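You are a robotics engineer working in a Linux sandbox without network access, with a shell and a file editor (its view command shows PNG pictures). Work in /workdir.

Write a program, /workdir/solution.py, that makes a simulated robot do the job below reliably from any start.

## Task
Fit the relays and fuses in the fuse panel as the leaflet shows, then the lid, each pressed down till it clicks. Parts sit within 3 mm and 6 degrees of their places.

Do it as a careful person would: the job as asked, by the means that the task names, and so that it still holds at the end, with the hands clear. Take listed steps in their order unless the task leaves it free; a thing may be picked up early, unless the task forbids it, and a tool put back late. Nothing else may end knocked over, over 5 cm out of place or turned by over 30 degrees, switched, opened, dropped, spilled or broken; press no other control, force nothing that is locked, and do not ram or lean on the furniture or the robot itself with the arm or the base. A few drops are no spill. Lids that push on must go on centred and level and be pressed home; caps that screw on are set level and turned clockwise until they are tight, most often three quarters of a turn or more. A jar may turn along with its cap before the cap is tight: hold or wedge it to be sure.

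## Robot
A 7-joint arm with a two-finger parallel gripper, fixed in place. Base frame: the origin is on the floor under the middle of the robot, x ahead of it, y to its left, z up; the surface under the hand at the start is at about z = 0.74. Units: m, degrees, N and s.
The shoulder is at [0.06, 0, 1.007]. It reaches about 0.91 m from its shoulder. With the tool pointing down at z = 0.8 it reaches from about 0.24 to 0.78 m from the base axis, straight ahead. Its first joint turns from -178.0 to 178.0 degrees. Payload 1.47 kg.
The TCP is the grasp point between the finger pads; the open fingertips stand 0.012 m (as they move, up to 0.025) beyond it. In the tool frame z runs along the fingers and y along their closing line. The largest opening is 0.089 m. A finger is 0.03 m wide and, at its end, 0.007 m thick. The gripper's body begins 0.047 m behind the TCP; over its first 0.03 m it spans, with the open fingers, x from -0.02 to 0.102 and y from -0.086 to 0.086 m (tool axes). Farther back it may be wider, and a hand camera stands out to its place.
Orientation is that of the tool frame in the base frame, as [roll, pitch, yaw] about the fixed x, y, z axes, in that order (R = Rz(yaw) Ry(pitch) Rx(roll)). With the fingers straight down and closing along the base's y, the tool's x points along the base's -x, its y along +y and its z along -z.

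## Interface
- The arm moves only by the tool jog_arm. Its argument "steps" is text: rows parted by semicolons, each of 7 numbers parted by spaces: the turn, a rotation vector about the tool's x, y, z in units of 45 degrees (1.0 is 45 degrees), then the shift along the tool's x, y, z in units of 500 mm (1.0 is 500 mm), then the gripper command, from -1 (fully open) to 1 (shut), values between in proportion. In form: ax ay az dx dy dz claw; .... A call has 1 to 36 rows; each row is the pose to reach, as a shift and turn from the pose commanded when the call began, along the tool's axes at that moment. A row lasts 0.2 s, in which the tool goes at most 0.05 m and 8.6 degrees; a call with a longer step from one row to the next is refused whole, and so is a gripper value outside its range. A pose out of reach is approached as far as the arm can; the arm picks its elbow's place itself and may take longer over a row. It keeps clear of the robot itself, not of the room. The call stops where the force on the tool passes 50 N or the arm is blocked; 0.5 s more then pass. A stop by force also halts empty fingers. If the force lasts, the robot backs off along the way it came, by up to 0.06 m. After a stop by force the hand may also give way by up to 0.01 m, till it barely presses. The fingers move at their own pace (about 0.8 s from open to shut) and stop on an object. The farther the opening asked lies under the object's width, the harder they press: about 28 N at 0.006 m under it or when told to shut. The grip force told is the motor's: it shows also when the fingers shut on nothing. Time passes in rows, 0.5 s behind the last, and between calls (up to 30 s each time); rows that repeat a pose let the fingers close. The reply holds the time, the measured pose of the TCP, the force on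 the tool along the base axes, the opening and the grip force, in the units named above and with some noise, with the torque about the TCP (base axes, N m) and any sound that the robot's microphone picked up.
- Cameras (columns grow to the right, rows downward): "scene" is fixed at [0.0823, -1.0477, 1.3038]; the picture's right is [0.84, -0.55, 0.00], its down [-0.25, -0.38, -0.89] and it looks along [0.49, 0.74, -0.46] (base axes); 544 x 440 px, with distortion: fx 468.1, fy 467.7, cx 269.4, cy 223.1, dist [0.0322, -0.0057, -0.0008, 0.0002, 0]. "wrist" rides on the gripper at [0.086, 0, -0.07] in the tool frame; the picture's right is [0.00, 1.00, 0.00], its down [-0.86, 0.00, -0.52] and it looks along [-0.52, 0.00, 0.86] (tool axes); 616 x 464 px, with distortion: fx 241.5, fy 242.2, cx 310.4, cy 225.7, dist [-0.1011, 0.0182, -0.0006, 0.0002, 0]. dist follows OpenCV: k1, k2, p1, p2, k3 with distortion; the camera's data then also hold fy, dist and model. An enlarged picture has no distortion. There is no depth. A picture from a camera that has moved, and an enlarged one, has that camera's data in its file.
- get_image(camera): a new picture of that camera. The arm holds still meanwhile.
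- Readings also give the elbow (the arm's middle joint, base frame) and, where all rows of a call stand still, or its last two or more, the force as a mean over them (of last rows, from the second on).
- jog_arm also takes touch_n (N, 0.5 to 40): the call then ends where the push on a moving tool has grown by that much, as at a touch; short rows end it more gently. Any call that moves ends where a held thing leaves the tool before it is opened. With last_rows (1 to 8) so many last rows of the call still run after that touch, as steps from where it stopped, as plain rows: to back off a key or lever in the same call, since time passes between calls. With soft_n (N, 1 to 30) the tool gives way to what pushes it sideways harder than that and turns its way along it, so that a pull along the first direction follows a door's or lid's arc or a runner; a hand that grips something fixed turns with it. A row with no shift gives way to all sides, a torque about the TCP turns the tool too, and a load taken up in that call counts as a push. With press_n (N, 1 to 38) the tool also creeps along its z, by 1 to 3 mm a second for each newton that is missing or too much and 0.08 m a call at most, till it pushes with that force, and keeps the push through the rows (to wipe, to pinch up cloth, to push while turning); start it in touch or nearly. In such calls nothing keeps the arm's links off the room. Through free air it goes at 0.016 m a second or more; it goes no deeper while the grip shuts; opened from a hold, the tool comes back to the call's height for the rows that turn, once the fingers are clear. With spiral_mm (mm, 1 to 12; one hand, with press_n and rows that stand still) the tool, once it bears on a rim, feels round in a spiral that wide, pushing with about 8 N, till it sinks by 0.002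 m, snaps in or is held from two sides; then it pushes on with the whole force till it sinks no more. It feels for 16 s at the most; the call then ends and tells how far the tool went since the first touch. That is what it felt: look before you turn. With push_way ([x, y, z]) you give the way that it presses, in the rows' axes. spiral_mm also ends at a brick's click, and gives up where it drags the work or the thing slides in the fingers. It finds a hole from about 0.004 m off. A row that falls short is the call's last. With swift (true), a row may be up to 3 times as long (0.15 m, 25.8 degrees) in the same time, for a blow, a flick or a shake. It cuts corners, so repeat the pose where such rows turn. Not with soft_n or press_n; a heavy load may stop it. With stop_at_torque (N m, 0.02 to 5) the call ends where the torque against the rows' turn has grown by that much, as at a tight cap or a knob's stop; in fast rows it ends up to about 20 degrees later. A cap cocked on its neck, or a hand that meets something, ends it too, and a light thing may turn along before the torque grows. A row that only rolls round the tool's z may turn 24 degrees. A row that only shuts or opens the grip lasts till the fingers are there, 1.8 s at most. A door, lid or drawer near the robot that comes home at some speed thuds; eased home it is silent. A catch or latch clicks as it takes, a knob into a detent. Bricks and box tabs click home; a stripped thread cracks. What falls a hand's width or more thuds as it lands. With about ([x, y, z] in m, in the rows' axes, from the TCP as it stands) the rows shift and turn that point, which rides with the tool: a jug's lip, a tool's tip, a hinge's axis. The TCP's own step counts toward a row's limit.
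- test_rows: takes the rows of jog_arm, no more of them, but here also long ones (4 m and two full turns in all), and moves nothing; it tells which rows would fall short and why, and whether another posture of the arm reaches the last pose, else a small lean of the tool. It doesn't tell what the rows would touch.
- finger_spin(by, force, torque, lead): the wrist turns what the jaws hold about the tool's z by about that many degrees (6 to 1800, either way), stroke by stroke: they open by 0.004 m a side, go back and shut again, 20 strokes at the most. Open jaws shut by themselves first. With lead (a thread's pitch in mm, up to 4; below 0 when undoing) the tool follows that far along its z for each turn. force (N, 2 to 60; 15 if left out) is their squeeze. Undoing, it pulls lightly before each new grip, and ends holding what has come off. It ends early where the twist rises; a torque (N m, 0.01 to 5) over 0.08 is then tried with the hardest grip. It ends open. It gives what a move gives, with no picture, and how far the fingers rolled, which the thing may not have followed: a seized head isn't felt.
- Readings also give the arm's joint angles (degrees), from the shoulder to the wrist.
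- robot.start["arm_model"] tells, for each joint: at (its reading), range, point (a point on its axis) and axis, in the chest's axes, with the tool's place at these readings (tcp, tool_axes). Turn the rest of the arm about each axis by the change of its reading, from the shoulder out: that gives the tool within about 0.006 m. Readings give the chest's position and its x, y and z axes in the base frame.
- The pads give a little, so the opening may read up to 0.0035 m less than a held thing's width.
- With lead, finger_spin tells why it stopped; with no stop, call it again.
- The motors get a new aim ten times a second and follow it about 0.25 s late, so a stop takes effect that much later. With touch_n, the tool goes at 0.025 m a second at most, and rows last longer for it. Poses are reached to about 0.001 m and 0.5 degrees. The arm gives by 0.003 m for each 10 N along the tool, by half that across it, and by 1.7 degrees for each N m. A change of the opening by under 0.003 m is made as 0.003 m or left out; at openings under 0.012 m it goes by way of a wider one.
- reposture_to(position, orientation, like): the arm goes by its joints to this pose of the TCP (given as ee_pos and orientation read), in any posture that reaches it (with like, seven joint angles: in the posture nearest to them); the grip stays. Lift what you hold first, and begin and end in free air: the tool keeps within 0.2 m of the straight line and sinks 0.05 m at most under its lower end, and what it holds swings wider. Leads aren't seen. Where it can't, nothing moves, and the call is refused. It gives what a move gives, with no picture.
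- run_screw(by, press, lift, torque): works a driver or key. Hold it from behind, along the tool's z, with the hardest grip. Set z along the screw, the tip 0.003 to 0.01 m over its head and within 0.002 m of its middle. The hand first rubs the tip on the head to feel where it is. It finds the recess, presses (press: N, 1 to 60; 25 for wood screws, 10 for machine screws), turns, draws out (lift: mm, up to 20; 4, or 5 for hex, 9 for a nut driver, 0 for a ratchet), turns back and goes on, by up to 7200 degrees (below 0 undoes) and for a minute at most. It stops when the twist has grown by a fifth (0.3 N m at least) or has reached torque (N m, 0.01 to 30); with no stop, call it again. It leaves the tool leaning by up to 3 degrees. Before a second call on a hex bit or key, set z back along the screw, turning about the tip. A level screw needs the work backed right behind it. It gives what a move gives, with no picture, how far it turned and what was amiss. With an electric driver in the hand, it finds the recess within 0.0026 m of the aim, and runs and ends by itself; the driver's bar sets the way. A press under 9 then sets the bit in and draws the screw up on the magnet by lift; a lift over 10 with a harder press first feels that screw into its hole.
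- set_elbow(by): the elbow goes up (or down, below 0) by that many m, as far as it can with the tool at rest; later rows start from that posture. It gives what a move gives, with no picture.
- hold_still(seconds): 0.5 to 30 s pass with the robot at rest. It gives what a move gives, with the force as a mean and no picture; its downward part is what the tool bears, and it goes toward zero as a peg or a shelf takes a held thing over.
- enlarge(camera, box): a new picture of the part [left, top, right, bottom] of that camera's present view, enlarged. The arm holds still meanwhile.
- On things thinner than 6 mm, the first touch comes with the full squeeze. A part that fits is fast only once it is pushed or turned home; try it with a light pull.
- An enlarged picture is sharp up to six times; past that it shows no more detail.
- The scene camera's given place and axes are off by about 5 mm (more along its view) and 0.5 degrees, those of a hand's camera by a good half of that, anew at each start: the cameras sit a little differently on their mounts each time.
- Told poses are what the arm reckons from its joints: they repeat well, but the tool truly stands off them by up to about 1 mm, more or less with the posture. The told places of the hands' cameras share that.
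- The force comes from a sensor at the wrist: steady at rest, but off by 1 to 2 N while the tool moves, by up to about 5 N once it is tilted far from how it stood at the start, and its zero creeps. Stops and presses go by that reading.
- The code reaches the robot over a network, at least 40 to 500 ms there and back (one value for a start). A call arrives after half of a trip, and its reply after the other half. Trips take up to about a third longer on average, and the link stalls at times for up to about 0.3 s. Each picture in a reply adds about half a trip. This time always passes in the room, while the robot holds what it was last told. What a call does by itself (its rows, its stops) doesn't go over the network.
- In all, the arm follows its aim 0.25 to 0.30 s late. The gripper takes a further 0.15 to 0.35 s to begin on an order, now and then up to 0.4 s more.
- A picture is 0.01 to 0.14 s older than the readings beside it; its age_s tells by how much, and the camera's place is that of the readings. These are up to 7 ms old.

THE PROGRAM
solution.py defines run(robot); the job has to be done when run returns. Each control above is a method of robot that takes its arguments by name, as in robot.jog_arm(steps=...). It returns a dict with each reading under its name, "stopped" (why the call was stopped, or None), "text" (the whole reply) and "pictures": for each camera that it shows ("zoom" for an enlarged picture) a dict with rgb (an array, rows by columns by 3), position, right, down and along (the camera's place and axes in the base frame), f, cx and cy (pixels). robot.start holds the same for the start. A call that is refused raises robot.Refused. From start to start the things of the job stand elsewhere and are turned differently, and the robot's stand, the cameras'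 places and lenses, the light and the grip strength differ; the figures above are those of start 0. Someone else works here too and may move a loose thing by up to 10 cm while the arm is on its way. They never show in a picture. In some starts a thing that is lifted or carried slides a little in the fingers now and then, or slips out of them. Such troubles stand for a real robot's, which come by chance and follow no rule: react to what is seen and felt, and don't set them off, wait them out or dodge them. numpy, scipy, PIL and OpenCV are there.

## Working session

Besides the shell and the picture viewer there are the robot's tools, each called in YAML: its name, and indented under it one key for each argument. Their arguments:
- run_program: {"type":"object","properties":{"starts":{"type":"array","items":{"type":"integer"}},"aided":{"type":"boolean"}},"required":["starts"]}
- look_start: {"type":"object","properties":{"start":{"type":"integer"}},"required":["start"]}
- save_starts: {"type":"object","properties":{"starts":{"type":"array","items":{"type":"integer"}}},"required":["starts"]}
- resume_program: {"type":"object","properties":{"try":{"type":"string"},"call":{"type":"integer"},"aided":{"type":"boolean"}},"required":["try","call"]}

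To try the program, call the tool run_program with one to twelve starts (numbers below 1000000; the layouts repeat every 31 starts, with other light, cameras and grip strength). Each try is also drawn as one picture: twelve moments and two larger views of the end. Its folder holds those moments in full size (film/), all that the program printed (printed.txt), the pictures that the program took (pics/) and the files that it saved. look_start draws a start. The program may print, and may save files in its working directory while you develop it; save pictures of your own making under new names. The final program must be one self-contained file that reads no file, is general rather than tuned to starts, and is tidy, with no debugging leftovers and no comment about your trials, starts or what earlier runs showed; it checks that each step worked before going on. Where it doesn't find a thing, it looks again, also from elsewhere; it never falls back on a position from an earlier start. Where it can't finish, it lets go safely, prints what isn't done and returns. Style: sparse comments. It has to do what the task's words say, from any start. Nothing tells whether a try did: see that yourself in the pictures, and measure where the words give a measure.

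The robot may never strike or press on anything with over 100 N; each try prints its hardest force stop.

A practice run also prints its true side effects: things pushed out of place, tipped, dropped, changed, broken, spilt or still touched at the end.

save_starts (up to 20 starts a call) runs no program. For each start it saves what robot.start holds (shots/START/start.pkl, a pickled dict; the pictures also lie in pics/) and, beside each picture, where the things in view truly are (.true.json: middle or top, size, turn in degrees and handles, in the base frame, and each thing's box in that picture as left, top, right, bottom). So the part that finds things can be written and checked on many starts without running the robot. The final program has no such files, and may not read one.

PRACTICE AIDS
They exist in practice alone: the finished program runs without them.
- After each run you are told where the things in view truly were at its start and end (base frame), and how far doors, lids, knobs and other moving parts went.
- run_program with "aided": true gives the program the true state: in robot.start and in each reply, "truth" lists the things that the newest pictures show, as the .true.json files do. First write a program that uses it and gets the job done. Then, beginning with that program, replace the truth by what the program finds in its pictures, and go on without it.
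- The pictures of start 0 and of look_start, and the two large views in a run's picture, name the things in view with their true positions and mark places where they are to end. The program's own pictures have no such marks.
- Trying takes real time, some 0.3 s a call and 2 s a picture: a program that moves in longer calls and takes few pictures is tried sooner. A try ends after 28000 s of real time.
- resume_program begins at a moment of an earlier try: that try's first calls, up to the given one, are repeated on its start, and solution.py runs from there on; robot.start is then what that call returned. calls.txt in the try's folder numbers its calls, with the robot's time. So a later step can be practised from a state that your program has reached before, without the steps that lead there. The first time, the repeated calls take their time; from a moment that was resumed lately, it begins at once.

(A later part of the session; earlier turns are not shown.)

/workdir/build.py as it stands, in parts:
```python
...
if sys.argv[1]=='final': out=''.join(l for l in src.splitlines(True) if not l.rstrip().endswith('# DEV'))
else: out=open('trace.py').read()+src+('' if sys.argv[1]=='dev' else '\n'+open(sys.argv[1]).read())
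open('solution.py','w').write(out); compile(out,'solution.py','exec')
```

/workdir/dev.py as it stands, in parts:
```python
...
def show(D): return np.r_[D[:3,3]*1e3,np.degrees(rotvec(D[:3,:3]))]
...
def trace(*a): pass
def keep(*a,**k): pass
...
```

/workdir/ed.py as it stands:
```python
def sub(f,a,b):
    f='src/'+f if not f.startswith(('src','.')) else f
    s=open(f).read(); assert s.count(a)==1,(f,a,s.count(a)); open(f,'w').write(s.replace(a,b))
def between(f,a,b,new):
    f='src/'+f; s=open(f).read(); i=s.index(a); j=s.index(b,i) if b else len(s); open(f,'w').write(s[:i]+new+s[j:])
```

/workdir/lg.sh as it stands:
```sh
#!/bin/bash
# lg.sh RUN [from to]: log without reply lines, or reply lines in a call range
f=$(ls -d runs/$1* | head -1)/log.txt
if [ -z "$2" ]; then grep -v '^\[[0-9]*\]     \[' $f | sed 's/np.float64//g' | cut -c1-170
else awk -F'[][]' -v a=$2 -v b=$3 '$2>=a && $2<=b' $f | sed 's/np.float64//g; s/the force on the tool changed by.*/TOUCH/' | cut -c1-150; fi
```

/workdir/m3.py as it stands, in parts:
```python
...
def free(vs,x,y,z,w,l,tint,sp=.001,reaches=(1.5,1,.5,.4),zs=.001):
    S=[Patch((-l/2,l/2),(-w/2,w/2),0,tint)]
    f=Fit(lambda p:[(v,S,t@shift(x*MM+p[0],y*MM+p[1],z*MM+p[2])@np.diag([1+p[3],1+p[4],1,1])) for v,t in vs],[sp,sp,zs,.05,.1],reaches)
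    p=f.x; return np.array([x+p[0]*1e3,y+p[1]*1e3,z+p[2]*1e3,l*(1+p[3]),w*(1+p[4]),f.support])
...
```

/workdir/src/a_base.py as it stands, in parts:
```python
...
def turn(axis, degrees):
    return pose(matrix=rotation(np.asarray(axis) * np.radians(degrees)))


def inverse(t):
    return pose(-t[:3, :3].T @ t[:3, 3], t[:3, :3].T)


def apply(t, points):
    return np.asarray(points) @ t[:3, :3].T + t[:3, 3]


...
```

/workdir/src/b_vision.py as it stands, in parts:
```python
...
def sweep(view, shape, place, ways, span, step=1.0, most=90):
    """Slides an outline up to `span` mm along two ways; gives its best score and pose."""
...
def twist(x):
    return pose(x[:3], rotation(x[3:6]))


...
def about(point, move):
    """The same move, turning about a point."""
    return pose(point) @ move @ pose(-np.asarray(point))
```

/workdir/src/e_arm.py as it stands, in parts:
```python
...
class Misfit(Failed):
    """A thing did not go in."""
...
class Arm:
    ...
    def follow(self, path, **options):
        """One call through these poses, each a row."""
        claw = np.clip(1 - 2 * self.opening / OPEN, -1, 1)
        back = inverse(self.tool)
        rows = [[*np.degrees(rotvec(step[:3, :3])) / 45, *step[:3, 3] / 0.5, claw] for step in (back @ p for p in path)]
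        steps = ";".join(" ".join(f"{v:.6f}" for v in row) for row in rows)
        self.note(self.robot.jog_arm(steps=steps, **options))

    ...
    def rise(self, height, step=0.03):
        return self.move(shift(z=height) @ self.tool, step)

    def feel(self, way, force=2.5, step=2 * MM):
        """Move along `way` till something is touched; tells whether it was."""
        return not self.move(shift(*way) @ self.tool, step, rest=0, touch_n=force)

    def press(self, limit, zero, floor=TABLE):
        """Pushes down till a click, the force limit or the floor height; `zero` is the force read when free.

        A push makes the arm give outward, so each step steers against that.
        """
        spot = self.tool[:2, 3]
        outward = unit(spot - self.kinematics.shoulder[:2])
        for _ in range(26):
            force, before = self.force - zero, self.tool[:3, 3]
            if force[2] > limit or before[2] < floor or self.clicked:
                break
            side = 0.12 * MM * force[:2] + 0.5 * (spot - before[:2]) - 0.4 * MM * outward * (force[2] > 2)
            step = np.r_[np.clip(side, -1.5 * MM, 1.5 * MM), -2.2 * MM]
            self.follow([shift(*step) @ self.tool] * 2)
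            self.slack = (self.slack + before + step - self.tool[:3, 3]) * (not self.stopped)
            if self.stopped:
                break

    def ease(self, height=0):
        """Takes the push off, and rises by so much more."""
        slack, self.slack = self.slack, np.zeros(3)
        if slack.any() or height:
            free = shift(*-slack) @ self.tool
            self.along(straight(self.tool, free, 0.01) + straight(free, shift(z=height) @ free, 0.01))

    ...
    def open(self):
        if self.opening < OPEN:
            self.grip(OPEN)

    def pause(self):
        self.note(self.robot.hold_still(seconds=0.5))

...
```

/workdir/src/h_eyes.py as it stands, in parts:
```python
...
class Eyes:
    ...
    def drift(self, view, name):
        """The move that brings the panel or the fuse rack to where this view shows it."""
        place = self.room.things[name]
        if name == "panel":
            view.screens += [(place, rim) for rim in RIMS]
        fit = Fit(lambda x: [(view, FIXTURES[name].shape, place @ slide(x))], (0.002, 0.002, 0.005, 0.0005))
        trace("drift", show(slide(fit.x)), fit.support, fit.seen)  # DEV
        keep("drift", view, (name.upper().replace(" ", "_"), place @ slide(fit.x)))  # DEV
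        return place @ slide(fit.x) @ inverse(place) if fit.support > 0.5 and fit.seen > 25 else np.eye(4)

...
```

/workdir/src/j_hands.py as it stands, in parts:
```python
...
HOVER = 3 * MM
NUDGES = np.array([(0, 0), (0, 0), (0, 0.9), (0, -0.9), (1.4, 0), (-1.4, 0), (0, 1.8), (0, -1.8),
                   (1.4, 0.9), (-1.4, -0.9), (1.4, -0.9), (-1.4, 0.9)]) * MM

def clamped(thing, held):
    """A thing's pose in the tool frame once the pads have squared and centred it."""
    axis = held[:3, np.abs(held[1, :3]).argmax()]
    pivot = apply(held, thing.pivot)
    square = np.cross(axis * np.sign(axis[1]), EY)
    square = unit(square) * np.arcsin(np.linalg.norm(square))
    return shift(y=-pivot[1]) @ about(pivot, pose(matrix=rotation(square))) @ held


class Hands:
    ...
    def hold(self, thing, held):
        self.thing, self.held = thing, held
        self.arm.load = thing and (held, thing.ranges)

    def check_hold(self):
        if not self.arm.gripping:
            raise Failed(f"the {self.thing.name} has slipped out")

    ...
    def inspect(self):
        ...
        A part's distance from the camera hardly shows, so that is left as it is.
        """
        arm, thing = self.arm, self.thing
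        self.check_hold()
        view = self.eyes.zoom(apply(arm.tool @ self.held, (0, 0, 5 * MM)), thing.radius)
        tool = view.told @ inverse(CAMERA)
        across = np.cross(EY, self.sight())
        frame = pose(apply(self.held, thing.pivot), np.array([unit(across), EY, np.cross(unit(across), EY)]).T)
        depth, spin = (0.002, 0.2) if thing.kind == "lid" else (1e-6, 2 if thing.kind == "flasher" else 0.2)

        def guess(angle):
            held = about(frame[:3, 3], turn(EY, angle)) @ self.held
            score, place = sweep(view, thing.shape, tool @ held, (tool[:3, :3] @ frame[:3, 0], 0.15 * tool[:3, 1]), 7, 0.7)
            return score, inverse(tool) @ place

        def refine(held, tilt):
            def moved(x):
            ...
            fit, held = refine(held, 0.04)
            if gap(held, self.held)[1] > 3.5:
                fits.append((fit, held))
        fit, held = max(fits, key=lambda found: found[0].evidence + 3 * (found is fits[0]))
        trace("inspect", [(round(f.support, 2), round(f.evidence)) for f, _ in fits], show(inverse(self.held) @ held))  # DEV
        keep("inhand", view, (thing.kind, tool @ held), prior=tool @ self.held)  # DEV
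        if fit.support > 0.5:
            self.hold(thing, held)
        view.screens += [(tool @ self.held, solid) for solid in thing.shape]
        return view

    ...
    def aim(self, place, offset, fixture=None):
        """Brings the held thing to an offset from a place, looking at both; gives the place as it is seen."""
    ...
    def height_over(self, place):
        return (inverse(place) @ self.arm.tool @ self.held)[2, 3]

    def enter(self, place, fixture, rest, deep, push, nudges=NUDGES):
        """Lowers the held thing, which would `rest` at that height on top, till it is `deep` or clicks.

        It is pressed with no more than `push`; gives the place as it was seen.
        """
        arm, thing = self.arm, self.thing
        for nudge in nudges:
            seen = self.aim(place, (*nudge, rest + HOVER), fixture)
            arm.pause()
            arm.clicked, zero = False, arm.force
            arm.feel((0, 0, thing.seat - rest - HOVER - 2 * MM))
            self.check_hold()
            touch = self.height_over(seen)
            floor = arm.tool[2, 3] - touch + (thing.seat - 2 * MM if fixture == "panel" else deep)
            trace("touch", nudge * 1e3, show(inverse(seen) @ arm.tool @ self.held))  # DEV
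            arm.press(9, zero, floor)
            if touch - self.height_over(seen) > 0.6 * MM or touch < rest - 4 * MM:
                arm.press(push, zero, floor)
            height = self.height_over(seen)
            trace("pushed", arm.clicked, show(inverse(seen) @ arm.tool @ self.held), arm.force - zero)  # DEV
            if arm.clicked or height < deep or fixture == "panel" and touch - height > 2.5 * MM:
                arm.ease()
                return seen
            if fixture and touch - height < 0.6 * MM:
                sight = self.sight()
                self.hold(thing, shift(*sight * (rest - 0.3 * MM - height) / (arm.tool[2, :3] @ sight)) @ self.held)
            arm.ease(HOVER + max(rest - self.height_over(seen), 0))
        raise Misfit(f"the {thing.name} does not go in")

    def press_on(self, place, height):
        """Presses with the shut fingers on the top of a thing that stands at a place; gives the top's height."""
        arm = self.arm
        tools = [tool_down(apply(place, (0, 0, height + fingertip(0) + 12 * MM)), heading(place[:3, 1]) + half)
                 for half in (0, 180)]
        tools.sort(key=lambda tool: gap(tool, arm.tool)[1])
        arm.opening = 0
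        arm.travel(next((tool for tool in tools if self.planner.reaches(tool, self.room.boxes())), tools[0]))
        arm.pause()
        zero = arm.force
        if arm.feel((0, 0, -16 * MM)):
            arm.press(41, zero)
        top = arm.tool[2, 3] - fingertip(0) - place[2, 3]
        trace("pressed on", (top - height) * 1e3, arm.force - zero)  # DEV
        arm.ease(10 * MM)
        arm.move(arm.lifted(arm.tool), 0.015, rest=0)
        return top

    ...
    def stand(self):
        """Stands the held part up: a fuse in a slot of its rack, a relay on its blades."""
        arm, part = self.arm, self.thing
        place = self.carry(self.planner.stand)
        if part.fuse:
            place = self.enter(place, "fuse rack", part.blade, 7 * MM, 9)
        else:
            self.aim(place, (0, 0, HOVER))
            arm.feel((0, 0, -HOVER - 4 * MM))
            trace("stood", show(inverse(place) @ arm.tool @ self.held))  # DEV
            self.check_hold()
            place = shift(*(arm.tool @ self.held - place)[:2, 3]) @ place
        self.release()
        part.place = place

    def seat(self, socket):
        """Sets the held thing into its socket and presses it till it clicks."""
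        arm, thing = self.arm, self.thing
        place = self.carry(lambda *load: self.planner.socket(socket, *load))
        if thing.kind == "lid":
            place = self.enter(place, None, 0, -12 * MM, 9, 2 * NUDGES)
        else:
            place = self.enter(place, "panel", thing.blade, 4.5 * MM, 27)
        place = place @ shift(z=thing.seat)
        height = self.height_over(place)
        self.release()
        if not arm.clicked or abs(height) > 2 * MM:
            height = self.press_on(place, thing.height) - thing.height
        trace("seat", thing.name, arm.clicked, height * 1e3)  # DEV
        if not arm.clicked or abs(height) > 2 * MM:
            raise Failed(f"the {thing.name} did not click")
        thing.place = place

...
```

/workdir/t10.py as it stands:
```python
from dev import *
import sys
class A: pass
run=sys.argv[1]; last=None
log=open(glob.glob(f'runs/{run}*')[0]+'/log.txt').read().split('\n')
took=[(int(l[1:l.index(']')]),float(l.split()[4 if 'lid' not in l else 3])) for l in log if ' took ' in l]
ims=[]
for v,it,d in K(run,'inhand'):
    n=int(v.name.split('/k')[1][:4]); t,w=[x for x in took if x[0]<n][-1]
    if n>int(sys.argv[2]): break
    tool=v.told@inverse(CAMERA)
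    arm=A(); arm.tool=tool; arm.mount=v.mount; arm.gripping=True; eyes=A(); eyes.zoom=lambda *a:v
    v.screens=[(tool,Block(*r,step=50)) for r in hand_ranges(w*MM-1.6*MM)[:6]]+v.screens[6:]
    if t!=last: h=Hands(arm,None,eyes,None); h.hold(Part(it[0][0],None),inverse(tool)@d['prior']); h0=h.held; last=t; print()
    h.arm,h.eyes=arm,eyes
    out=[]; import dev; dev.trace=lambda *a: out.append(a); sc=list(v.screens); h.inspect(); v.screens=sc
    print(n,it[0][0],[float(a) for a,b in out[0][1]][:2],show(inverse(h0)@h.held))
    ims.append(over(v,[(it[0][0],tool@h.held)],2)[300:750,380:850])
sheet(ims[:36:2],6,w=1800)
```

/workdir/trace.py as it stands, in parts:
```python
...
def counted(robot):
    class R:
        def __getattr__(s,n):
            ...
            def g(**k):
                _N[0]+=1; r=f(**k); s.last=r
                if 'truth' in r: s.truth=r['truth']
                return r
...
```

```bash
cd /workdir && cat > e1.py <<'EOF'
from ed import *
between('j_hands.py','NUDGES = ','\n\n\ndef clamped','SPIRALS = (2.5, 3.5, 4.5)')
between('j_hands.py','        depth, spin = (0.002','        view.screens += [(tool @ self.held','''        spin = 2 if thing.kind == "flasher" else 0.2

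        def guess(angle):
            held = about(frame[:3, 3], turn(EY, angle)) @ self.held
            score, place = sweep(view, thing.shape, tool @ held, (tool[:3, :3] @ frame[:3, 0], 0.15 * tool[:3, 1]), 7, 0.7)
            return score, inverse(tool) @ place

        def refine(held, depth, tilt):
            def moved(x):
                return frame @ twist(x) @ inverse(frame) @ held @ turn(EZ, x[6])

            fit = Fit(lambda x: [(view, thing.shape, tool @ moved(x))], (0.001, 0.0003, depth, 0.005, tilt, 0.005, spin),
                      reaches=(1.2, 0.8, 0.6, 0.4, 0.4))
            return fit, moved(fit.x)

        fit, held = refine(self.held, *((0.002, 0.02) if thing.kind == "lid" else (1e-6, 1e-5)))
        fits = [(fit, held)]  # DEV
        if fit.support < 0.8:
            guesses = [guess(0)] + sorted(map(guess, range(-24, 25, 3)), key=lambda found: -found[0])[:3]
            others = [refine(place, 0.002, 0.03) for _, place in guesses]
            fits += others  # DEV
            other, place = max(others, key=lambda found: found[0].support + 0.02 * (found is others[0]))
            if other.support > max(fit.support + 0.12, 0.7) and other.evidence > fit.evidence:
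                fit, held = other, place
        trace("inspect", [(round(f.support, 2), round(f.evidence)) for f, _ in fits], show(inverse(self.held) @ held), truly(tool @ held, thing))  # DEV
        keep("inhand", view, (thing.kind, tool @ held), prior=tool @ self.held, truth=truth_now(), width=arm.width)  # DEV
        if fit.support > 0.5:
            self.hold(thing, held)
''')
between('j_hands.py','    def enter(','    def press_on','''    def enter(self, place, fixture, rest, deep):
        """Lowers the held thing, which would `rest` at that height on top, and feels it in till it is `deep`.

        Gives the place as it was seen, and the force that is read when the thing is free.
        """
        arm, thing = self.arm, self.thing
        for width in SPIRALS:
            seen = self.aim(place, (0, 0, rest + HOVER), fixture)
            arm.pause()
            arm.clicked, zero = False, arm.force
            arm.feel((0, 0, thing.seat - rest - HOVER - 2 * MM))
            self.check_hold()
            touch = height = self.height_over(seen)
            trace("touch", show(inverse(seen) @ arm.tool @ self.held))  # DEV
            while height > deep and not arm.clicked:
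                arm.spiral(width, 4 if fixture == "fuse rack" else 9)
                self.check_hold()
                before, height = height, self.height_over(seen)
                trace("spiral", show(inverse(seen) @ arm.tool @ self.held), arm.force - zero)  # DEV
                if before - height < 1.5 * MM:
                    break
            if arm.clicked or height < deep or fixture == "panel" and touch - height > 2.5 * MM:
                return seen, zero
            arm.rise(HOVER + max(rest - height, 0), 0.01)
        raise Misfit(f"the {thing.name} does not go in")

''')
sub('j_hands.py','''            place = self.enter(place, "fuse rack", part.blade, 7 * MM, 9)''','''            place, _ = self.enter(place, "fuse rack", part.blade, 7 * MM)''')
sub('j_hands.py','''            place = self.enter(place, None, 0, -12 * MM, 9, 2 * NUDGES)
        else:
            place = self.enter(place, "panel", thing.blade, 4.5 * MM, 27)
''','''            place, _ = self.enter(place, None, 0, -11 * MM)
        else:
            place, zero = self.enter(place, "panel", thing.blade, 4.5 * MM)
            arm.press(27, zero, arm.tool[2, 3] - self.height_over(place) - 3 * MM)
            trace("pushed", arm.clicked, show(inverse(place) @ arm.tool @ self.held), arm.force - zero)  # DEV
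            arm.ease()
''')
sub('e_arm.py','''    def press(self, limit''','''    def spiral(self, width, force):
        """Feels round under a light push till what is held sinks."""
        self.follow([self.tool] * 3, press_n=force, spiral_mm=width, push_way=(-self.tool[2, :3]).tolist())

    def press(self, limit''')
sub('h_eyes.py','(0.002, 0.002, 0.005, 0.0005))','(0.002, 0.002, 0.005, 1e-6))')
sub('./trace.py',"if 'truth' in r: s.truth=r['truth']","if r.get('truth'): _T[0]=r['truth']")
open('trace.py','a').write('''_T=[None]
def truth_now(): return _T[0]
def truly(place,thing):
    T=_T[0]
    if not T: return ''
    T=T['things'] if isinstance(T,dict) else T
    mid=apply(place,(0,0,(thing.height-getattr(thing,'blade',0))/2))
    t=min(T,key=lambda t:np.linalg.norm(np.array(t.get('centre',(9,9,9)))-mid))
    return f"TRUE {t['name'][:6]} {np.round((np.array(t['centre'])-mid)*1e3,1)} tilt {t.get('tilt',0)} vs {np.degrees(np.arccos(np.clip(place[2,2],-1,1))):.0f}"
''')
open('dev.py','a').write('''def truth_now(): return None
def truly(*a): return ''
''')
EOF
python3 e1.py && python3 build.py dev && python3 t10.py 017 1160 | awk '{printf "%s ", $3} /^$/{print ""}' | tr -d '[],' | head -40
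```

```text
 Traceback (most recent call last):
  File "/workdir/t10.py", line 16, in <module>
    out=[]; import dev; dev.trace=lambda *a: out.append(a); sc=list(v.screens); h.inspect(); v.screens=sc
                                                                                ~~~~~~~~~^^
  File "/workdir/src/j_hands.py", line 114, in inspect
    keep("inhand", view, (thing.kind, tool @ held), prior=tool @ self.held, truth=truth_now(), width=arm.width)  # DEV
                                                                                                     ^^^^^^^^^
AttributeError: 'A' object has no attribute 'width'
```

```bash
cd /workdir && sed -i 's/arm.gripping=True;/arm.gripping=True; arm.width=w*MM;/' t10.py && python3 t10.py 017 1160 | awk '/^$/{print ""; next}{printf "%s:%s ", $2, $3}' | tr -d '[],' | head -40
```

```text
black:0.96 black:0.87 
black:0.97 black:0.94 black:0.93 black:0.84 black:0.82 black:0.97 
black:0.95 black:0.83 
black:0.89 black:0.88 black:0.8 black:0.9 black:0.83 black:0.93 black:0.86 black:0.93 black:0.93 black:0.96 black:0.93 black:0.8 black:0.81 black:0.93 black:0.92 black:0.76 black:0.87 black:0.94 
flasher:0.76 flasher:0.89 flasher:0.92 
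flasher:0.86 flasher:0.86 flasher:0.92 
purple:0.97 purple:0.85 
purple:0.73 purple:0.72 
white:0.99 white:0.95 
white:0.87 white:0.89 
yellow:0.98 yellow:0.94 yellow:0.86 yellow:0.96 
yellow:0.94 yellow:0.94 
yellow:0.99 yellow:0.96 yellow:0.96 
yellow:0.92 yellow:0.76 
yellow:0.96 yellow:0.96 
yellow:0.77 yellow:0.81 
green:0.94 green:0.87 
green:0.75 green:0.77 
green:0.91 green:0.91 
green:0.9 green:0.86 
orange:0.96 orange:0.98 
orange:0.84 orange:0.75 
orange:0.99 orange:0.99 
orange:0.98 orange:0.93 
orange:0.95 orange:0.93 orange:0.91 orange:0.91 orange:0.94 orange:0.93 
orange:0.83 orange:0.79 
red:0.93 red:0.9 
red:0.81 red:0.82 
blue:0.84 blue:0.93 
blue:0.97 blue:0.84 
```

run_program:
  starts: [1,2,3,4]
  aided: true

```text
start 1: the program ran to its end; ended at 2378 s after 1109 calls; force stops 0; side effects: none; picture: runs/022_start1/film.png
truly, at the start (base frame, m): blue sixty amp fuse middle [0.727, 0.148, 0.744], turned 127.0 degrees; yellow twenty amp fuse middle [0.74, 0.217, 0.744], turned -153.0 degrees; orange forty amp fuse middle [0.438, 0.392, 0.744], turned 46.0 degrees; green thirty amp fuse middle [0.415, 0.059, 0.744], turned 52.0 degrees; yellow twenty amp fuse middle [0.442, -0.034, 0.744], turned -177.0 degrees; red fifty amp fuse middle [0.692, 0.311, 0.744], turned -40.0 degrees; green thirty amp fuse middle [0.73, 0.069, 0.744], turned 18.0 degrees; yellow twenty amp fuse middle [0.501, -0.024, 0.744], turned 165.0 degrees; orange forty amp fuse middle [0.718, 0.411, 0.744], turned 101.0 degrees; black relay middle [0.381, -0.397, 0.754], turned 106.0 degrees; white relay middle [0.458, -0.441, 0.754], turned 163.0 degrees; black relay middle [0.573, -0.302, 0.754], turned -95.0 degrees; purple relay middle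 [0.368, -0.137, 0.754], turned -35.0 degrees; flasher relay middle [0.468, -0.134, 0.754], turned 168.0 degrees; panel lid middle [0.721, -0.325, 0.777], turned -50.0 degrees
truly, at the end (base frame, m): blue sixty amp fuse middle [0.581, 0.088, 0.779], turned 90.0 degrees; yellow twenty amp fuse middle [0.582, 0.0, 0.779], turned -90.0 degrees; orange forty amp fuse middle [0.581, -0.088, 0.78], turned 90.0 degrees; green thirty amp fuse middle [0.581, 0.022, 0.779], turned -90.0 degrees; yellow twenty amp fuse middle [0.582, 0.066, 0.779], turned -90.0 degrees; red fifty amp fuse middle [0.581, -0.022, 0.779], turned -90.0 degrees; green thirty amp fuse middle [0.582, -0.044, 0.779], turned -90.0 degrees; yellow twenty amp fuse middle [0.581, -0.066, 0.779], turned -90.0 degrees; orange forty amp fuse middle [0.581, 0.044, 0.779], turned -90.0 degrees; black relay middle [0.632, 0.082, 0.782], turned -90.0 degrees; white relay middle [0.632, 0.041, 0.782], turned -90.0 degrees; black relay middle [0.632, 0.0, 0.782], turned -90.0 degrees; purple relay middle [0.632, -0.041, 0.782], turned -90.0 degrees; flasher relay middle [0.631, -0.082, 0.785], turned -90.0 degrees; panel lid middle [0.605, 0.0, 0.797], turned -90.0 degrees; leaflet middle [0.904, 0.169, 0.873], turned -97.0 degrees
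trouble: yellow the yellow fuse was not gripped
trouble: orange the orange fuse has slipped out
trouble: orange no orange fuse is to be seen
trouble: blue something is in the way

start 2: the program ran to its end; ended at 1015 s after 441 calls; force stops 0; side effects: none; picture: runs/022_start2/film.png
truly, at the start (base frame, m): blue sixty amp fuse middle [0.509, -0.042, 0.744], turned -112.0 degrees; yellow twenty amp fuse middle [0.459, -0.096, 0.744], turned 11.0 degrees; orange forty amp fuse middle [0.772, 0.245, 0.744], turned 41.0 degrees; green thirty amp fuse middle [0.778, -0.032, 0.744], turned 117.0 degrees; yellow twenty amp fuse middle [0.416, 0.082, 0.744], turned 136.0 degrees; red fifty amp fuse middle [0.534, 0.323, 0.744], turned 32.0 degrees; green thirty amp fuse middle [0.421, 0.182, 0.744], turned 102.0 degrees; yellow twenty amp fuse middle [0.735, 0.07, 0.744], turned -24.0 degrees; orange forty amp fuse middle [0.472, 0.237, 0.744], turned 104.0 degrees; black relay middle [0.533, -0.166, 0.754], turned -178.0 degrees; white relay middle [0.452, -0.387, 0.754], turned -39.0 degrees; black relay middle [0.803, -0.105, 0.754], turned 28.0 degrees; purple relay middle [0.496, -0.221, 0.754], turned -49.0 degrees; flasher relay middle [0.755, -0.221, 0.754], turned -80.0 degrees; panel lid middle [0.729, -0.572, 0.777], turned -138.0 degrees
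truly, at the end (base frame, m): blue sixty amp fuse middle [0.509, -0.042, 0.744], turned -112.0 degrees; yellow twenty amp fuse middle [0.459, -0.096, 0.744], turned 11.0 degrees; orange forty amp fuse middle [0.772, 0.245, 0.744], turned 41.0 degrees; green thirty amp fuse middle [0.778, -0.032, 0.744], turned 117.0 degrees; yellow twenty amp fuse middle [0.416, 0.082, 0.744], turned 136.0 degrees; red fifty amp fuse middle [0.534, 0.323, 0.744], turned 32.0 degrees; green thirty amp fuse middle [0.421, 0.182, 0.744], turned 102.0 degrees; yellow twenty amp fuse middle [0.735, 0.07, 0.744], turned -24.0 degrees; orange forty amp fuse middle [0.472, 0.237, 0.744], turned 104.0 degrees; black relay middle [0.505, -0.183, 0.754], turned 38.0 degrees; white relay middle [0.452, -0.387, 0.754], turned -39.0 degrees; black relay middle [0.683, -0.018, 0.782], turned 90.0 degrees; purple relay middle [0.469, -0.238, 0.754], turned -46.0 degrees; flasher relay middle [0.755, -0.221, 0.754], turned -80.0 degrees; panel lid middle [0.729, -0.572, 0.777], turned -138.0 degrees; leaflet middle [0.954, -0.106, 0.873], turned -88.0 degrees
trouble: black the black relay has slipped out
trouble: black the black relay has slipped out
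trouble: black the black relay has slipped out
trouble: black the black relay cannot be gripped
trouble: black the black relay cannot be gripped
trouble: black the black relay cannot be gripped
trouble: black the black relay cannot be gripped
trouble: black the black relay cannot be gripped
trouble: black the black relay cannot be gripped
trouble: black the black relay cannot be gripped
trouble: black the black relay cannot be gripped
Stopped: the black relay cannot be gripped. Not fitted: black relay, flasher relay, purple relay, white relay, yellow fuse, yellow fuse, yellow fuse, green fuse, green fuse, orange fuse, orange fuse, red fuse, blue fuse, lid.

start 3: the program ran to its end; ended at 2171 s after 1057 calls; force stops 1, the hardest at 50 N; side effects: none; picture: runs/022_start3/film.png
truly, at the start (base frame, m): blue sixty amp fuse middle [0.7, 0.239, 0.744], turned -172.0 degrees; yellow twenty amp fuse middle [0.673, 0.164, 0.744], turned -39.0 degrees; orange forty amp fuse middle [0.661, 0.407, 0.744], turned 169.0 degrees; green thirty amp fuse middle [0.489, 0.456, 0.744], turned -162.0 degrees; yellow twenty amp fuse middle [0.487, 0.394, 0.744], turned 18.0 degrees; red fifty amp fuse middle [0.338, 0.241, 0.744], turned 32.0 degrees; green thirty amp fuse middle [0.468, 0.296, 0.744], turned 95.0 degrees; yellow twenty amp fuse middle [0.745, 0.124, 0.744], turned -23.0 degrees; orange forty amp fuse middle [0.734, 0.305, 0.744], turned 0.0 degrees; black relay middle [0.415, -0.43, 0.754], turned -112.0 degrees; white relay middle [0.653, -0.443, 0.754], turned 76.0 degrees; black relay middle [0.428, -0.111, 0.754], turned -135.0 degrees; purple relay middle [0.438, -0.489, 0.754], turned 22.0 degrees; flasher relay middle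 [0.443, 0.043, 0.754], turned 148.0 degrees; panel lid middle [0.648, -0.273, 0.777], turned -85.0 degrees
truly, at the end (base frame, m): blue sixty amp fuse middle [0.581, 0.088, 0.78], turned 90.0 degrees; yellow twenty amp fuse middle [0.581, 0.0, 0.779], turned -90.0 degrees; orange forty amp fuse middle [0.582, -0.088, 0.779], turned -90.0 degrees; green thirty amp fuse middle [0.582, -0.044, 0.779], turned -90.0 degrees; yellow twenty amp fuse middle [0.582, 0.066, 0.779], turned -90.0 degrees; red fifty amp fuse middle [0.581, -0.022, 0.779], turned -90.0 degrees; green thirty amp fuse middle [0.58, 0.022, 0.779], turned -90.0 degrees; yellow twenty amp fuse middle [0.582, -0.066, 0.779], turned -90.0 degrees; orange forty amp fuse middle [0.582, 0.044, 0.779], turned -90.0 degrees; black relay middle [0.633, 0.0, 0.782], turned -90.0 degrees; white relay middle [0.632, 0.041, 0.782], turned -90.0 degrees; black relay middle [0.632, 0.082, 0.782], turned -90.0 degrees; purple relay middle [0.632, -0.041, 0.782], turned -90.0 degrees; flasher relay middle [0.632, -0.081, 0.785], turned -90.0 degrees; panel lid middle [0.605, 0.0, 0.797], turned -90.0 degrees; leaflet middle [0.903, 0.081, 0.873], turned -92.0 degrees
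trouble: yellow the yellow fuse did not click
trouble: yellow the yellow fuse was not gripped
trouble: yellow the yellow fuse did not click

start 4: the program ran to its end; ended at 2110 s after 996 calls; force stops 0; side effects: none; picture: runs/022_start4/film.png
truly, at the start (base frame, m): blue sixty amp fuse middle [0.449, 0.09, 0.744], turned -64.0 degrees; yellow twenty amp fuse middle [0.669, 0.447, 0.744], turned -172.0 degrees; orange forty amp fuse middle [0.74, 0.285, 0.744], turned 5.0 degrees; green thirty amp fuse middle [0.499, -0.01, 0.744], turned 65.0 degrees; yellow twenty amp fuse middle [0.701, 0.175, 0.744], turned 90.0 degrees; red fifty amp fuse middle [0.401, 0.268, 0.744], turned 78.0 degrees; green thirty amp fuse middle [0.551, 0.467, 0.744], turned 108.0 degrees; yellow twenty amp fuse middle [0.511, 0.181, 0.744], turned -157.0 degrees; orange forty amp fuse middle [0.6, 0.202, 0.747], turned 98.0 degrees; black relay middle [0.612, -0.531, 0.754], turned -175.0 degrees; white relay middle [0.378, -0.339, 0.754], turned 91.0 degrees; black relay middle [0.678, -0.126, 0.754], turned 47.0 degrees; purple relay middle [0.429, -0.265, 0.754], turned 159.0 degrees; flasher relay middle [0.47, -0.092, 0.754], turned 175.0 degrees; panel lid middle [0.658, -0.323, 0.777], turned 87.0 degrees
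truly, at the end (base frame, m): blue sixty amp fuse middle [0.581, 0.138, 0.78], turned 90.0 degrees; yellow twenty amp fuse middle [0.58, 0.116, 0.78], turned -90.0 degrees; orange forty amp fuse middle [0.581, 0.094, 0.779], turned -90.0 degrees; green thirty amp fuse middle [0.581, 0.006, 0.779], turned -90.0 degrees; yellow twenty amp fuse middle [0.581, 0.05, 0.779], turned -90.0 degrees; red fifty amp fuse middle [0.582, 0.028, 0.779], turned -90.0 degrees; green thirty amp fuse middle [0.581, 0.072, 0.78], turned -90.0 degrees; yellow twenty amp fuse middle [0.582, -0.016, 0.779], turned -90.0 degrees; orange forty amp fuse middle [0.581, -0.038, 0.779], turned -90.0 degrees; black relay middle [0.632, 0.05, 0.782], turned -90.0 degrees; white relay middle [0.632, 0.091, 0.782], turned -90.0 degrees; black relay middle [0.632, 0.132, 0.782], turned 90.0 degrees; purple relay middle [0.632, 0.009, 0.782], turned 90.0 degrees; flasher relay middle [0.632, -0.032, 0.785], turned 90.0 degrees; panel lid middle [0.605, 0.05, 0.797], turned 90.0 degrees; leaflet middle [0.892, 0.027, 0.873], turned -81.0 degrees
trouble: purple the purple relay did not click
trouble: purple the purple relay is not where it was
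trouble: purple the purple relay is not where it was
```

```bash
cd /workdir && cp -r src old/src_022; ./lg.sh 022_start2 | awk -F'[][]' '$2>=62 && $2<=260' | grep -v -E "travel|drift" | sed 's/dtyp.*//' | cut -c1-190 | head -90
```

```text
[62] examine [ 756. -222.  756.] [ 752.82 -210.16  753.91   89.99    8.12    8.41] [(57, 'flasher', (0.79), 0), (18, 'flasher', (0.53), 0), (5, 'flasher', (0.48), 0)] [22
[62] PLAN black stand [ 523.83 -165.83  754.07   68.19   71.1    71.17] grip [ 540.89 -165.08  769.16  175.86    3.83  -35.78] 0.028 0.042
[64] recheck black relay 0.991 63.3 [ 0.11 -0.03 -0.16  0.04  0.02 -0.01] (('black', np.True_), array([242.59,   0.05,   0.71,   0.93], 
[68] floor -0.534
[70] took black relay 27.9 27.6 [ 0.43 -0.76  0.27 -0.2   0.04 -0.26]
[74] inspect [((0.95), 29)] [ 0.08 -0.03  0.01  0.    0.04  0.11] TRUE black  [1.1 0.1 0.4] tilt 0 vs 0
[74] aim [-0.43  0.67 92.15 -0.03 -0.23 -0.15]
[76] inspect [((0.72), 17), ((0.74), 18), ((0.8), 22), ((0.74), 19), ((0.6), 10)] [-0.01 -0.01  0.    0.    0.03  0.07] TRUE black  [0.7 0.  0.5] tilt 0 vs 0
[76] aim [-0.27 -0.06  2.13  0.08  0.22  0.01]
[78] stood [ 0.17 -0.17 -0.87  0.08  0.22  0.01]
[80] PLAN black seat [ 399.99 -274.67  751.      0.      0.    130.5 ] grip [ 399.99 -274.67  784.31   62.3  -168.88   -0.  ] 0.028 0.04
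[83] recheck black relay 0.995 54.7 [ 0.59 -1.84 -0.04  0.04 -0.01  0.2 ] (('black', np.True_), array([260.06,   0.02,   0.38,   1.02], 
[86] took black relay 27.9 27.7 [ 0.22 -0.06 -0.43 -0.39 -0.04  0.1 ]
[89] TROUBLE the black relay has slipped out
[94] examine [ 504.6 -229.6  790. ] [ 500.57 -226.92  753.87   39.15 -103.13 -103.34] [(68, 'purple', (0.86), 0), (68, 'purple', (0.86), 0), (20, 'purple', (0.59), 0)] [2
[96] examine [ 504.6 -229.6  790. ] [ 500.51 -227.26  754.     39.14 -103.4  -103.62] [(86, 'purple', (0.98), 0), (86, 'purple', (0.98), 0), (40, 'purple', (0.69), 0)] [2
[113] confirm lid 0.877 80 [ 728.84 -571.72  739.45    0.      0.    131.66]
[115] examine [ 755.74 -225.9   753.84] [ 752.73 -210.37  754.01   90.28    7.97    8.45] [(57, 'flasher', (0.79), 0), (53, 'flasher', (0.76), 0), (24, 'flasher', (0.56),
[117] examine [ 441. -258.  756.] [ 440.47 -258.83  751.2    -0.02   -0.17   46.14] [(49, 'black', (0.98), 1), (49, 'black', (0.98), 1), (19, 'flasher', (0.53), -1)] [88.
[117] PLAN black seat [ 440.47 -258.83  751.2    -0.02   -0.17   46.14] grip [ 440.47 -258.83  784.52  166.98  -67.22   -0.  ] 0.028 0.04
[119] recheck black relay 0.989 50.4 [-0.16  0.26 -0.11 -0.    0.02  0.14] (('black', np.True_), array([243.05,   0.  ,   0.31,   1.03], 
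[123] took black relay 27.9 27.3 [-0.15 -0.62  0.01  0.02 -0.21 -0.22]
[126] TROUBLE the black relay has slipped out
[131] examine [ 626.39 -116.29  790.  ] [ 624.8  -112.39  751.02   -0.01    0.      0.17] [(16, 'black', (0.78), 1), (16, 'black', (0.78), 1), (16, 'black', (0.78), 1)] [
[146] confirm lid 0.834 72.8 [ 729.18 -571.66  739.35    0.      0.    131.74]
[148] examine [ 491.42 -216.48  753.85] None [(0, 'purple', (0.4), 0), (-12, 'black', (0.32), -1), (-14, 'black', (0.3), 0)] [264.71   0.52   0.8    0.97]
[150] examine [ 491.42 -216.48  753.85] None [(-10, 'black', (0.33), -1), (-16, 'black', (0.28), -1), (-17, 'black', (0.28), -1)] [212.83   0.03   0.94   1.03]
[152] examine [ 624.8  -112.39  764.52] [ 624.82 -112.47  751.05   -0.01    0.      0.08] [(16, 'black', (0.77), 1), (16, 'black', (0.77), 1), (16, 'black', (0.77), 1)] [
[155] examine [390. 417. 756.] None [(-9, 'white', (0.28), 1), (-11, 'white', (0.26), 1), (-23, 'white', (0.26), 0)] [214.6    0.06   1.04   0.98]
[159] examine [ 465. -237.  756.] [ 473.78 -243.67  753.67   41.85 -100.79 -100.84] [(72, 'purple', (0.9), 0), (72, 'purple', (0.9), 0), (29, 'purple', (0.66), 0)] [264.1
[159] PLAN black lay [ 795.31 -108.18  754.12   53.73   89.42   89.14] grip [ 808.36 -101.27  768.33 -169.8   -42.2   -22.36] 0.028 0.042
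[161] recheck black relay 0.946 65.1 [-0.37  0.12 -0.15  0.01  0.06  0.01] (('black', np.True_), array([241.63,   0.05,   0.6 ,   0.97], 
[164] floor -0.718
[166] took black relay 27.9 27.9 [-0.16 -0.41 -0.3  -0.23 -0.19 -0.31]
[178] examine [374.31 324.71 754.5 ] [373.07 312.11 754.59   4.39 125.21 124.99] [(65, 'black', (0.91), 0), (65, 'black', (0.9), 0), (64, 'black', (0.9), 0)] [247.66   0.
[178] PLAN black stand [373.07 312.11 754.59   4.39 125.21 124.99] grip [374.31 329.14 769.16 119.06 110.74 -24.22] 0.028 0.042
[180] recheck black relay 0.995 64.2 [-0.02  0.04 -0.72  0.02  0.2   0.04] (('black', np.True_), array([242.36,   0.05,   0.87,   0.96], 
[183] floor -0.312
[185] took black relay 27.9 27.4 [ 0.43  0.14 -0.19  0.38 -0.18  0.06]
[189] inspect [((0.96), 29)] [ 0.09  0.36 -0.14  0.    0.   -0.04] TRUE black  [-0.2  0.5  0.5] tilt 0 vs 0
[189] aim [-0.28  0.53 91.95 -0.08  0.28  0.05]
[191] inspect [((0.85), 23)] [ 0.04  0.02 -0.01  0.   -0.01 -0.07] TRUE black  [0.1 0.2 0.2] tilt 0 vs 0
[191] aim [ 0.15  0.14  3.62  0.02 -0.24 -0.02]
[194] stood [ 0.16 -0.07 -0.86 -0.08  0.23  0.07]
[196] PLAN black seat [ 374.27  325.06  751.     -0.     -0.   -154.04] grip [374.27 325.06 784.31 152.62 -95.44  -0.  ] 0.028 0.04
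[199] recheck black relay 0.99 54.2 [-0.05 -2.01 -0.03  0.07  0.01 -0.11] (('black', np.True_), array([314.7 ,   0.04,   0.31,   1.03], 
[202] took black relay 27.9 27.4 [ 0.16  0.42  0.29 -0.11 -0.17  0.25]
[204] TROUBLE the black relay has slipped out
[209] examine [372.56 326.47 790.  ] None [(0, 'black', (0.45), 0), (-1, 'black', (0.39), 1), (-19, 'black', (0.31), 0)] [228.48   0.04   0.91   1.48]
[211] examine [372.56 326.47 790.  ] None [(14, 'black', (0.52), 0), (-8, 'black', (0.39), 0), (-8, 'white', (0.26), 1)] [227.77   0.03   0.95   1.1 ]
[228] confirm lid 0.853 75.9 [ 728.67 -571.92  739.37    0.      0.    131.58]
[230] examine [ 624.82 -112.47  764.55] [ 624.82 -112.22  751.03   -0.01   -0.      0.16] [(16, 'black', (0.77), 1), (16, 'black', (0.77), 1), (16, 'black', (0.77), 1)] [
[232] examine [333. 318. 756.] [342.83 311.1  754.06   0.98 -89.99   0.69] [(60, 'black', (0.84), 0), (35, 'black', (0.65), 0), (18, 'flasher', (0.54), 0)] [235.42   0.05
[232] PLAN black stand [342.83 311.1  754.06   0.98 -89.99   0.69] grip [325.75 310.79 769.16  -1.45 156.99   0.3 ] 0.028 0.042
[235] recheck black relay 0.99 58.8 [ 0.1   0.22 -0.65  0.28 -0.01  0.01] (('black', np.True_), array([237.22,   0.07,   0.34,   0.96], 
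[238] floor -0.574
[240] took black relay 27.9 27.4 [ 0.71  0.37  0.2   0.08 -0.19  0.22]
[244] inspect [((0.96), 29)] [ 0.71 -0.11 -0.27  0.02 -0.    0.01] TRUE black  [0.2 0.2 0.9] tilt 0 vs 0
[244] aim [ 0.28  0.03 91.71  0.02  0.2  -0.05]
[246] inspect [((0.85), 23)] [-0.01 -0.03  0.    0.   -0.   -0.03] TRUE black  [0.2 0.6 0.1] tilt 0 vs 0
[246] aim [ 0.44 -0.19  2.49 -0.02  0.1  -0.1 ]
[249] stood [ 0.55 -0.07 -0.63  0.02 -0.4   0.01]
[251] PLAN black seat [374.62 324.54 751.     0.     0.   -64.04] grip [374.62 324.54 784.31 175.4   40.43   0.  ] 0.028 0.04
[253] recheck black relay 0.986 50.3 [-1.38 -0.72  0.07  0.04  0.    0.03] (('black', np.True_), array([228.05,   0.06,   0.25,   1.04], 
[256] took black relay 27.9 28 [-0.07  0.03 -0.12 -0.   -0.04 -0.1 ]
```

View /workdir/runs/022_start2/film.png

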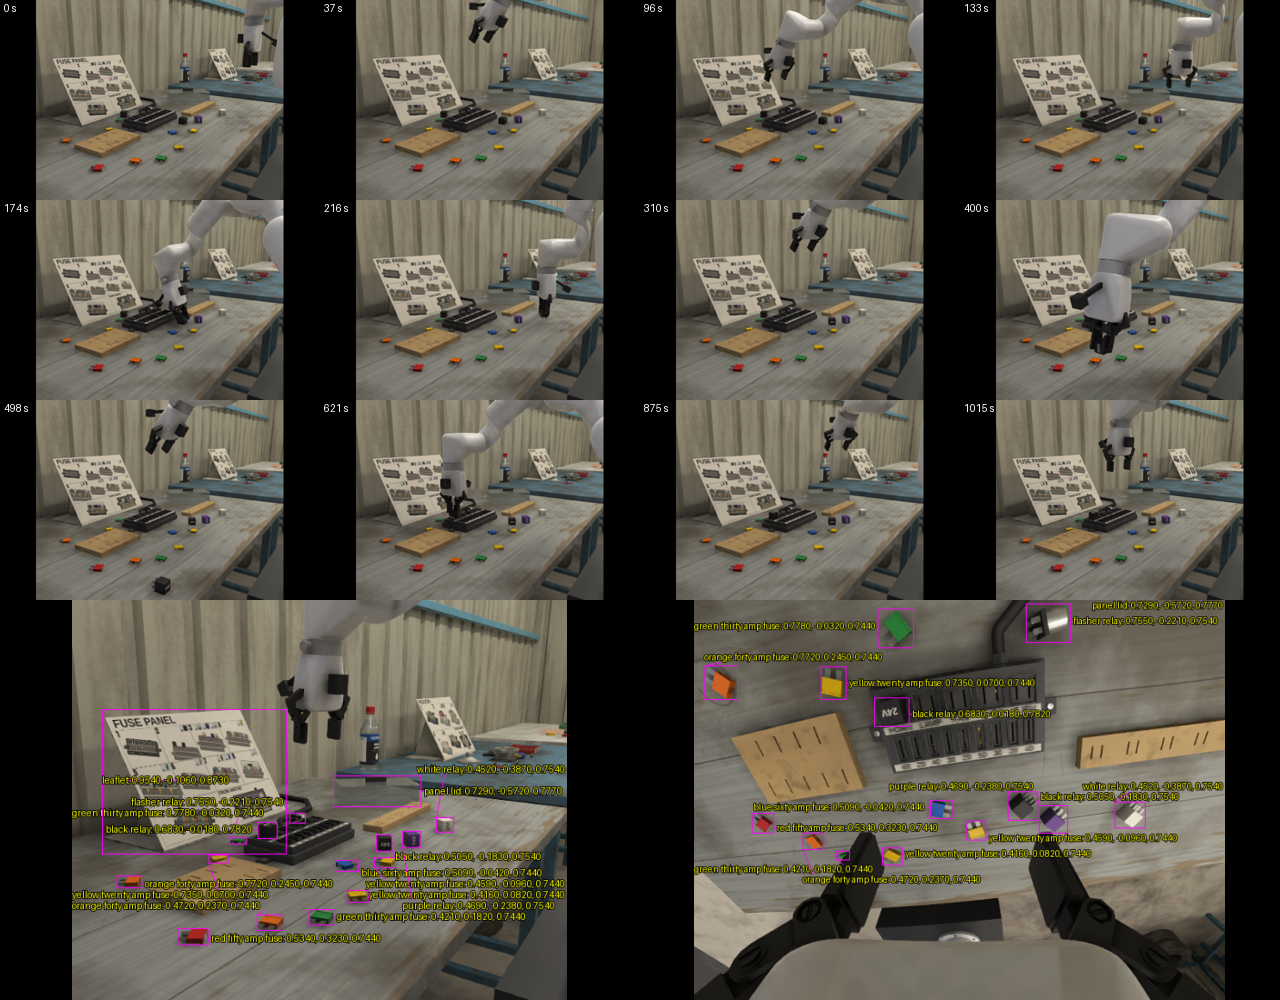

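```bash
cd /workdir && for r in "86 92" "123 128" "202 206"; do echo "--- $r"; ./lg.sh 022_start2 $r | cut -c1-140; done; for s in 1 3 4; do echo "=== $s"; ./lg.sh 022_start$s | grep -E "TROUBLE|pressed on|seat .*False" ; done
```

```text
--- 86 92
[86]     [ 400.9 -273.2  784.7] F [-0.1  0.2 -0.1] w 0.0279
[86] took black relay 27.9 27.7 [ 0.22 -0.06 -0.43 -0.39 -0.04  0.1 ]
[87]     [ 401.  -273.1  802.4] F [-0.1  0.1 -0.2] w 0.0279
[88]     [ 400.7 -272.8  876.9] F [ 0.1  0.3 -0.4] w 0.0279
[89]     [ 504.7 -229.7  885.6] F [-0.1  0.1  0. ] w 0.0192 heard: thud stopped in row 4: the held thing left the tool; the commanded pose i
[89] TROUBLE the black relay has slipped out
[90]     [ 504.8 -229.3  885.5] F [-0.1  0.2  0. ] w 0.0273
[91]     [ 504.7 -229.6  906.3] F [-0.3  0.3 -0.1] w 0.0273
[92]     [ 504.6 -229.7  906.2] F [-0.2  0.3  0. ] w 0.0888
--- 123 128
[123]     [ 440.5 -258.2  784.4] F [-0.1  0.2  0.1] w 0.0279
[123] took black relay 27.9 27.3 [-0.15 -0.62  0.01  0.02 -0.21 -0.22]
[124]     [ 440.7 -258.6  802.9] F [-0.1  0.2 -0.4] w 0.0279
[125]     [ 440.1 -258.6  876.5] F [-0.2  0.5  0. ] w 0.0279
[126]     [ 626.4 -115.9  883.2] F [-0.5 -0.4  0.1] w 0.0201 stopped in row 8: the held thing left the tool; the commanded pose is now the m
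[126] TROUBLE the black relay has slipped out
[127]     [ 626.3 -116.2  883.3] F [-0.1  0.2  0.1] w 0.0279
[128]     [ 626.3 -115.7  903. ] F [0.2 0.2 0.1] w 0.0279
--- 202 206
[202]     [373.1 326.6 784. ] F [-0.2  0.3  0. ] w 0.0279
[202] took black relay 27.9 27.4 [ 0.16  0.42  0.29 -0.11 -0.17  0.25]
[203]     [374.  327.1 802.5] F [-0.2  0.3 -0.4] w 0.0279
[204]     [372.6 326.3 875.8] F [0.  0.1 0. ] w 0.0171 stopped in row 3: the held thing left the tool; the commanded pose is now the measure
[204] TROUBLE the black relay has slipped out
[205]     [372.6 326.4 875.9] F [-0.2  0.4  0. ] w 0.0249
[206]     [372.2 326.1 895.9] F [0.1 0.3 0. ] w 0.0249
=== 1
[138] pressed on -1.83 [-3.68 -0.19 35.99]
[347] pressed on -1.73 [-1.51 -0.2  27.85]
[447] pressed on -1.53 [ 0.25 -0.33  0.02]
[520] TROUBLE the yellow fuse was not gripped
[719] pressed on -1.53 [-0.26  0.07  0.6 ]
[753] TROUBLE the orange fuse has slipped out
[888] TROUBLE no orange fuse is to be seen
[1041] TROUBLE something is in the way
[1106] pressed on -0.231 [-2.65 -0.65 29.56]
=== 3
[179] pressed on -1.82 [-3.1  -0.28 32.31]
[402] pressed on -2.12 [-0.57 -0.1  16.21]
[404] TROUBLE the yellow fuse did not click
[443] TROUBLE the yellow fuse was not gripped
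[528] pressed on -2.22 [-2.22  0.28 24.63]
[530] TROUBLE the yellow fuse did not click
[772] pressed on -1.52 [0.08 0.05 0.25]
[834] pressed on -1.62 [-0.35  0.14 14.26]
[1054] pressed on -1.12 [-3.87 -1.01 24.23]
=== 4
[133] pressed on -1.7 [ 0.7  -0.17 34.46]
[266] pressed on -1.2 [-0.02 -0.12 -0.08]
[330] pressed on 1.8 [-8.94 -0.58 41.54]
[332] seat purple relay False 1.8
[332] TROUBLE the purple relay did not click
[337] TROUBLE the purple relay is not where it was
[360] TROUBLE the purple relay is not where it was
[464] pressed on -1.7 [-4.54 -0.19 36.25]
[916] pressed on -1.8 [-0.9  -0.03 25.84]
[993] pressed on -0.996 [-3.78  0.13 19.42]
```

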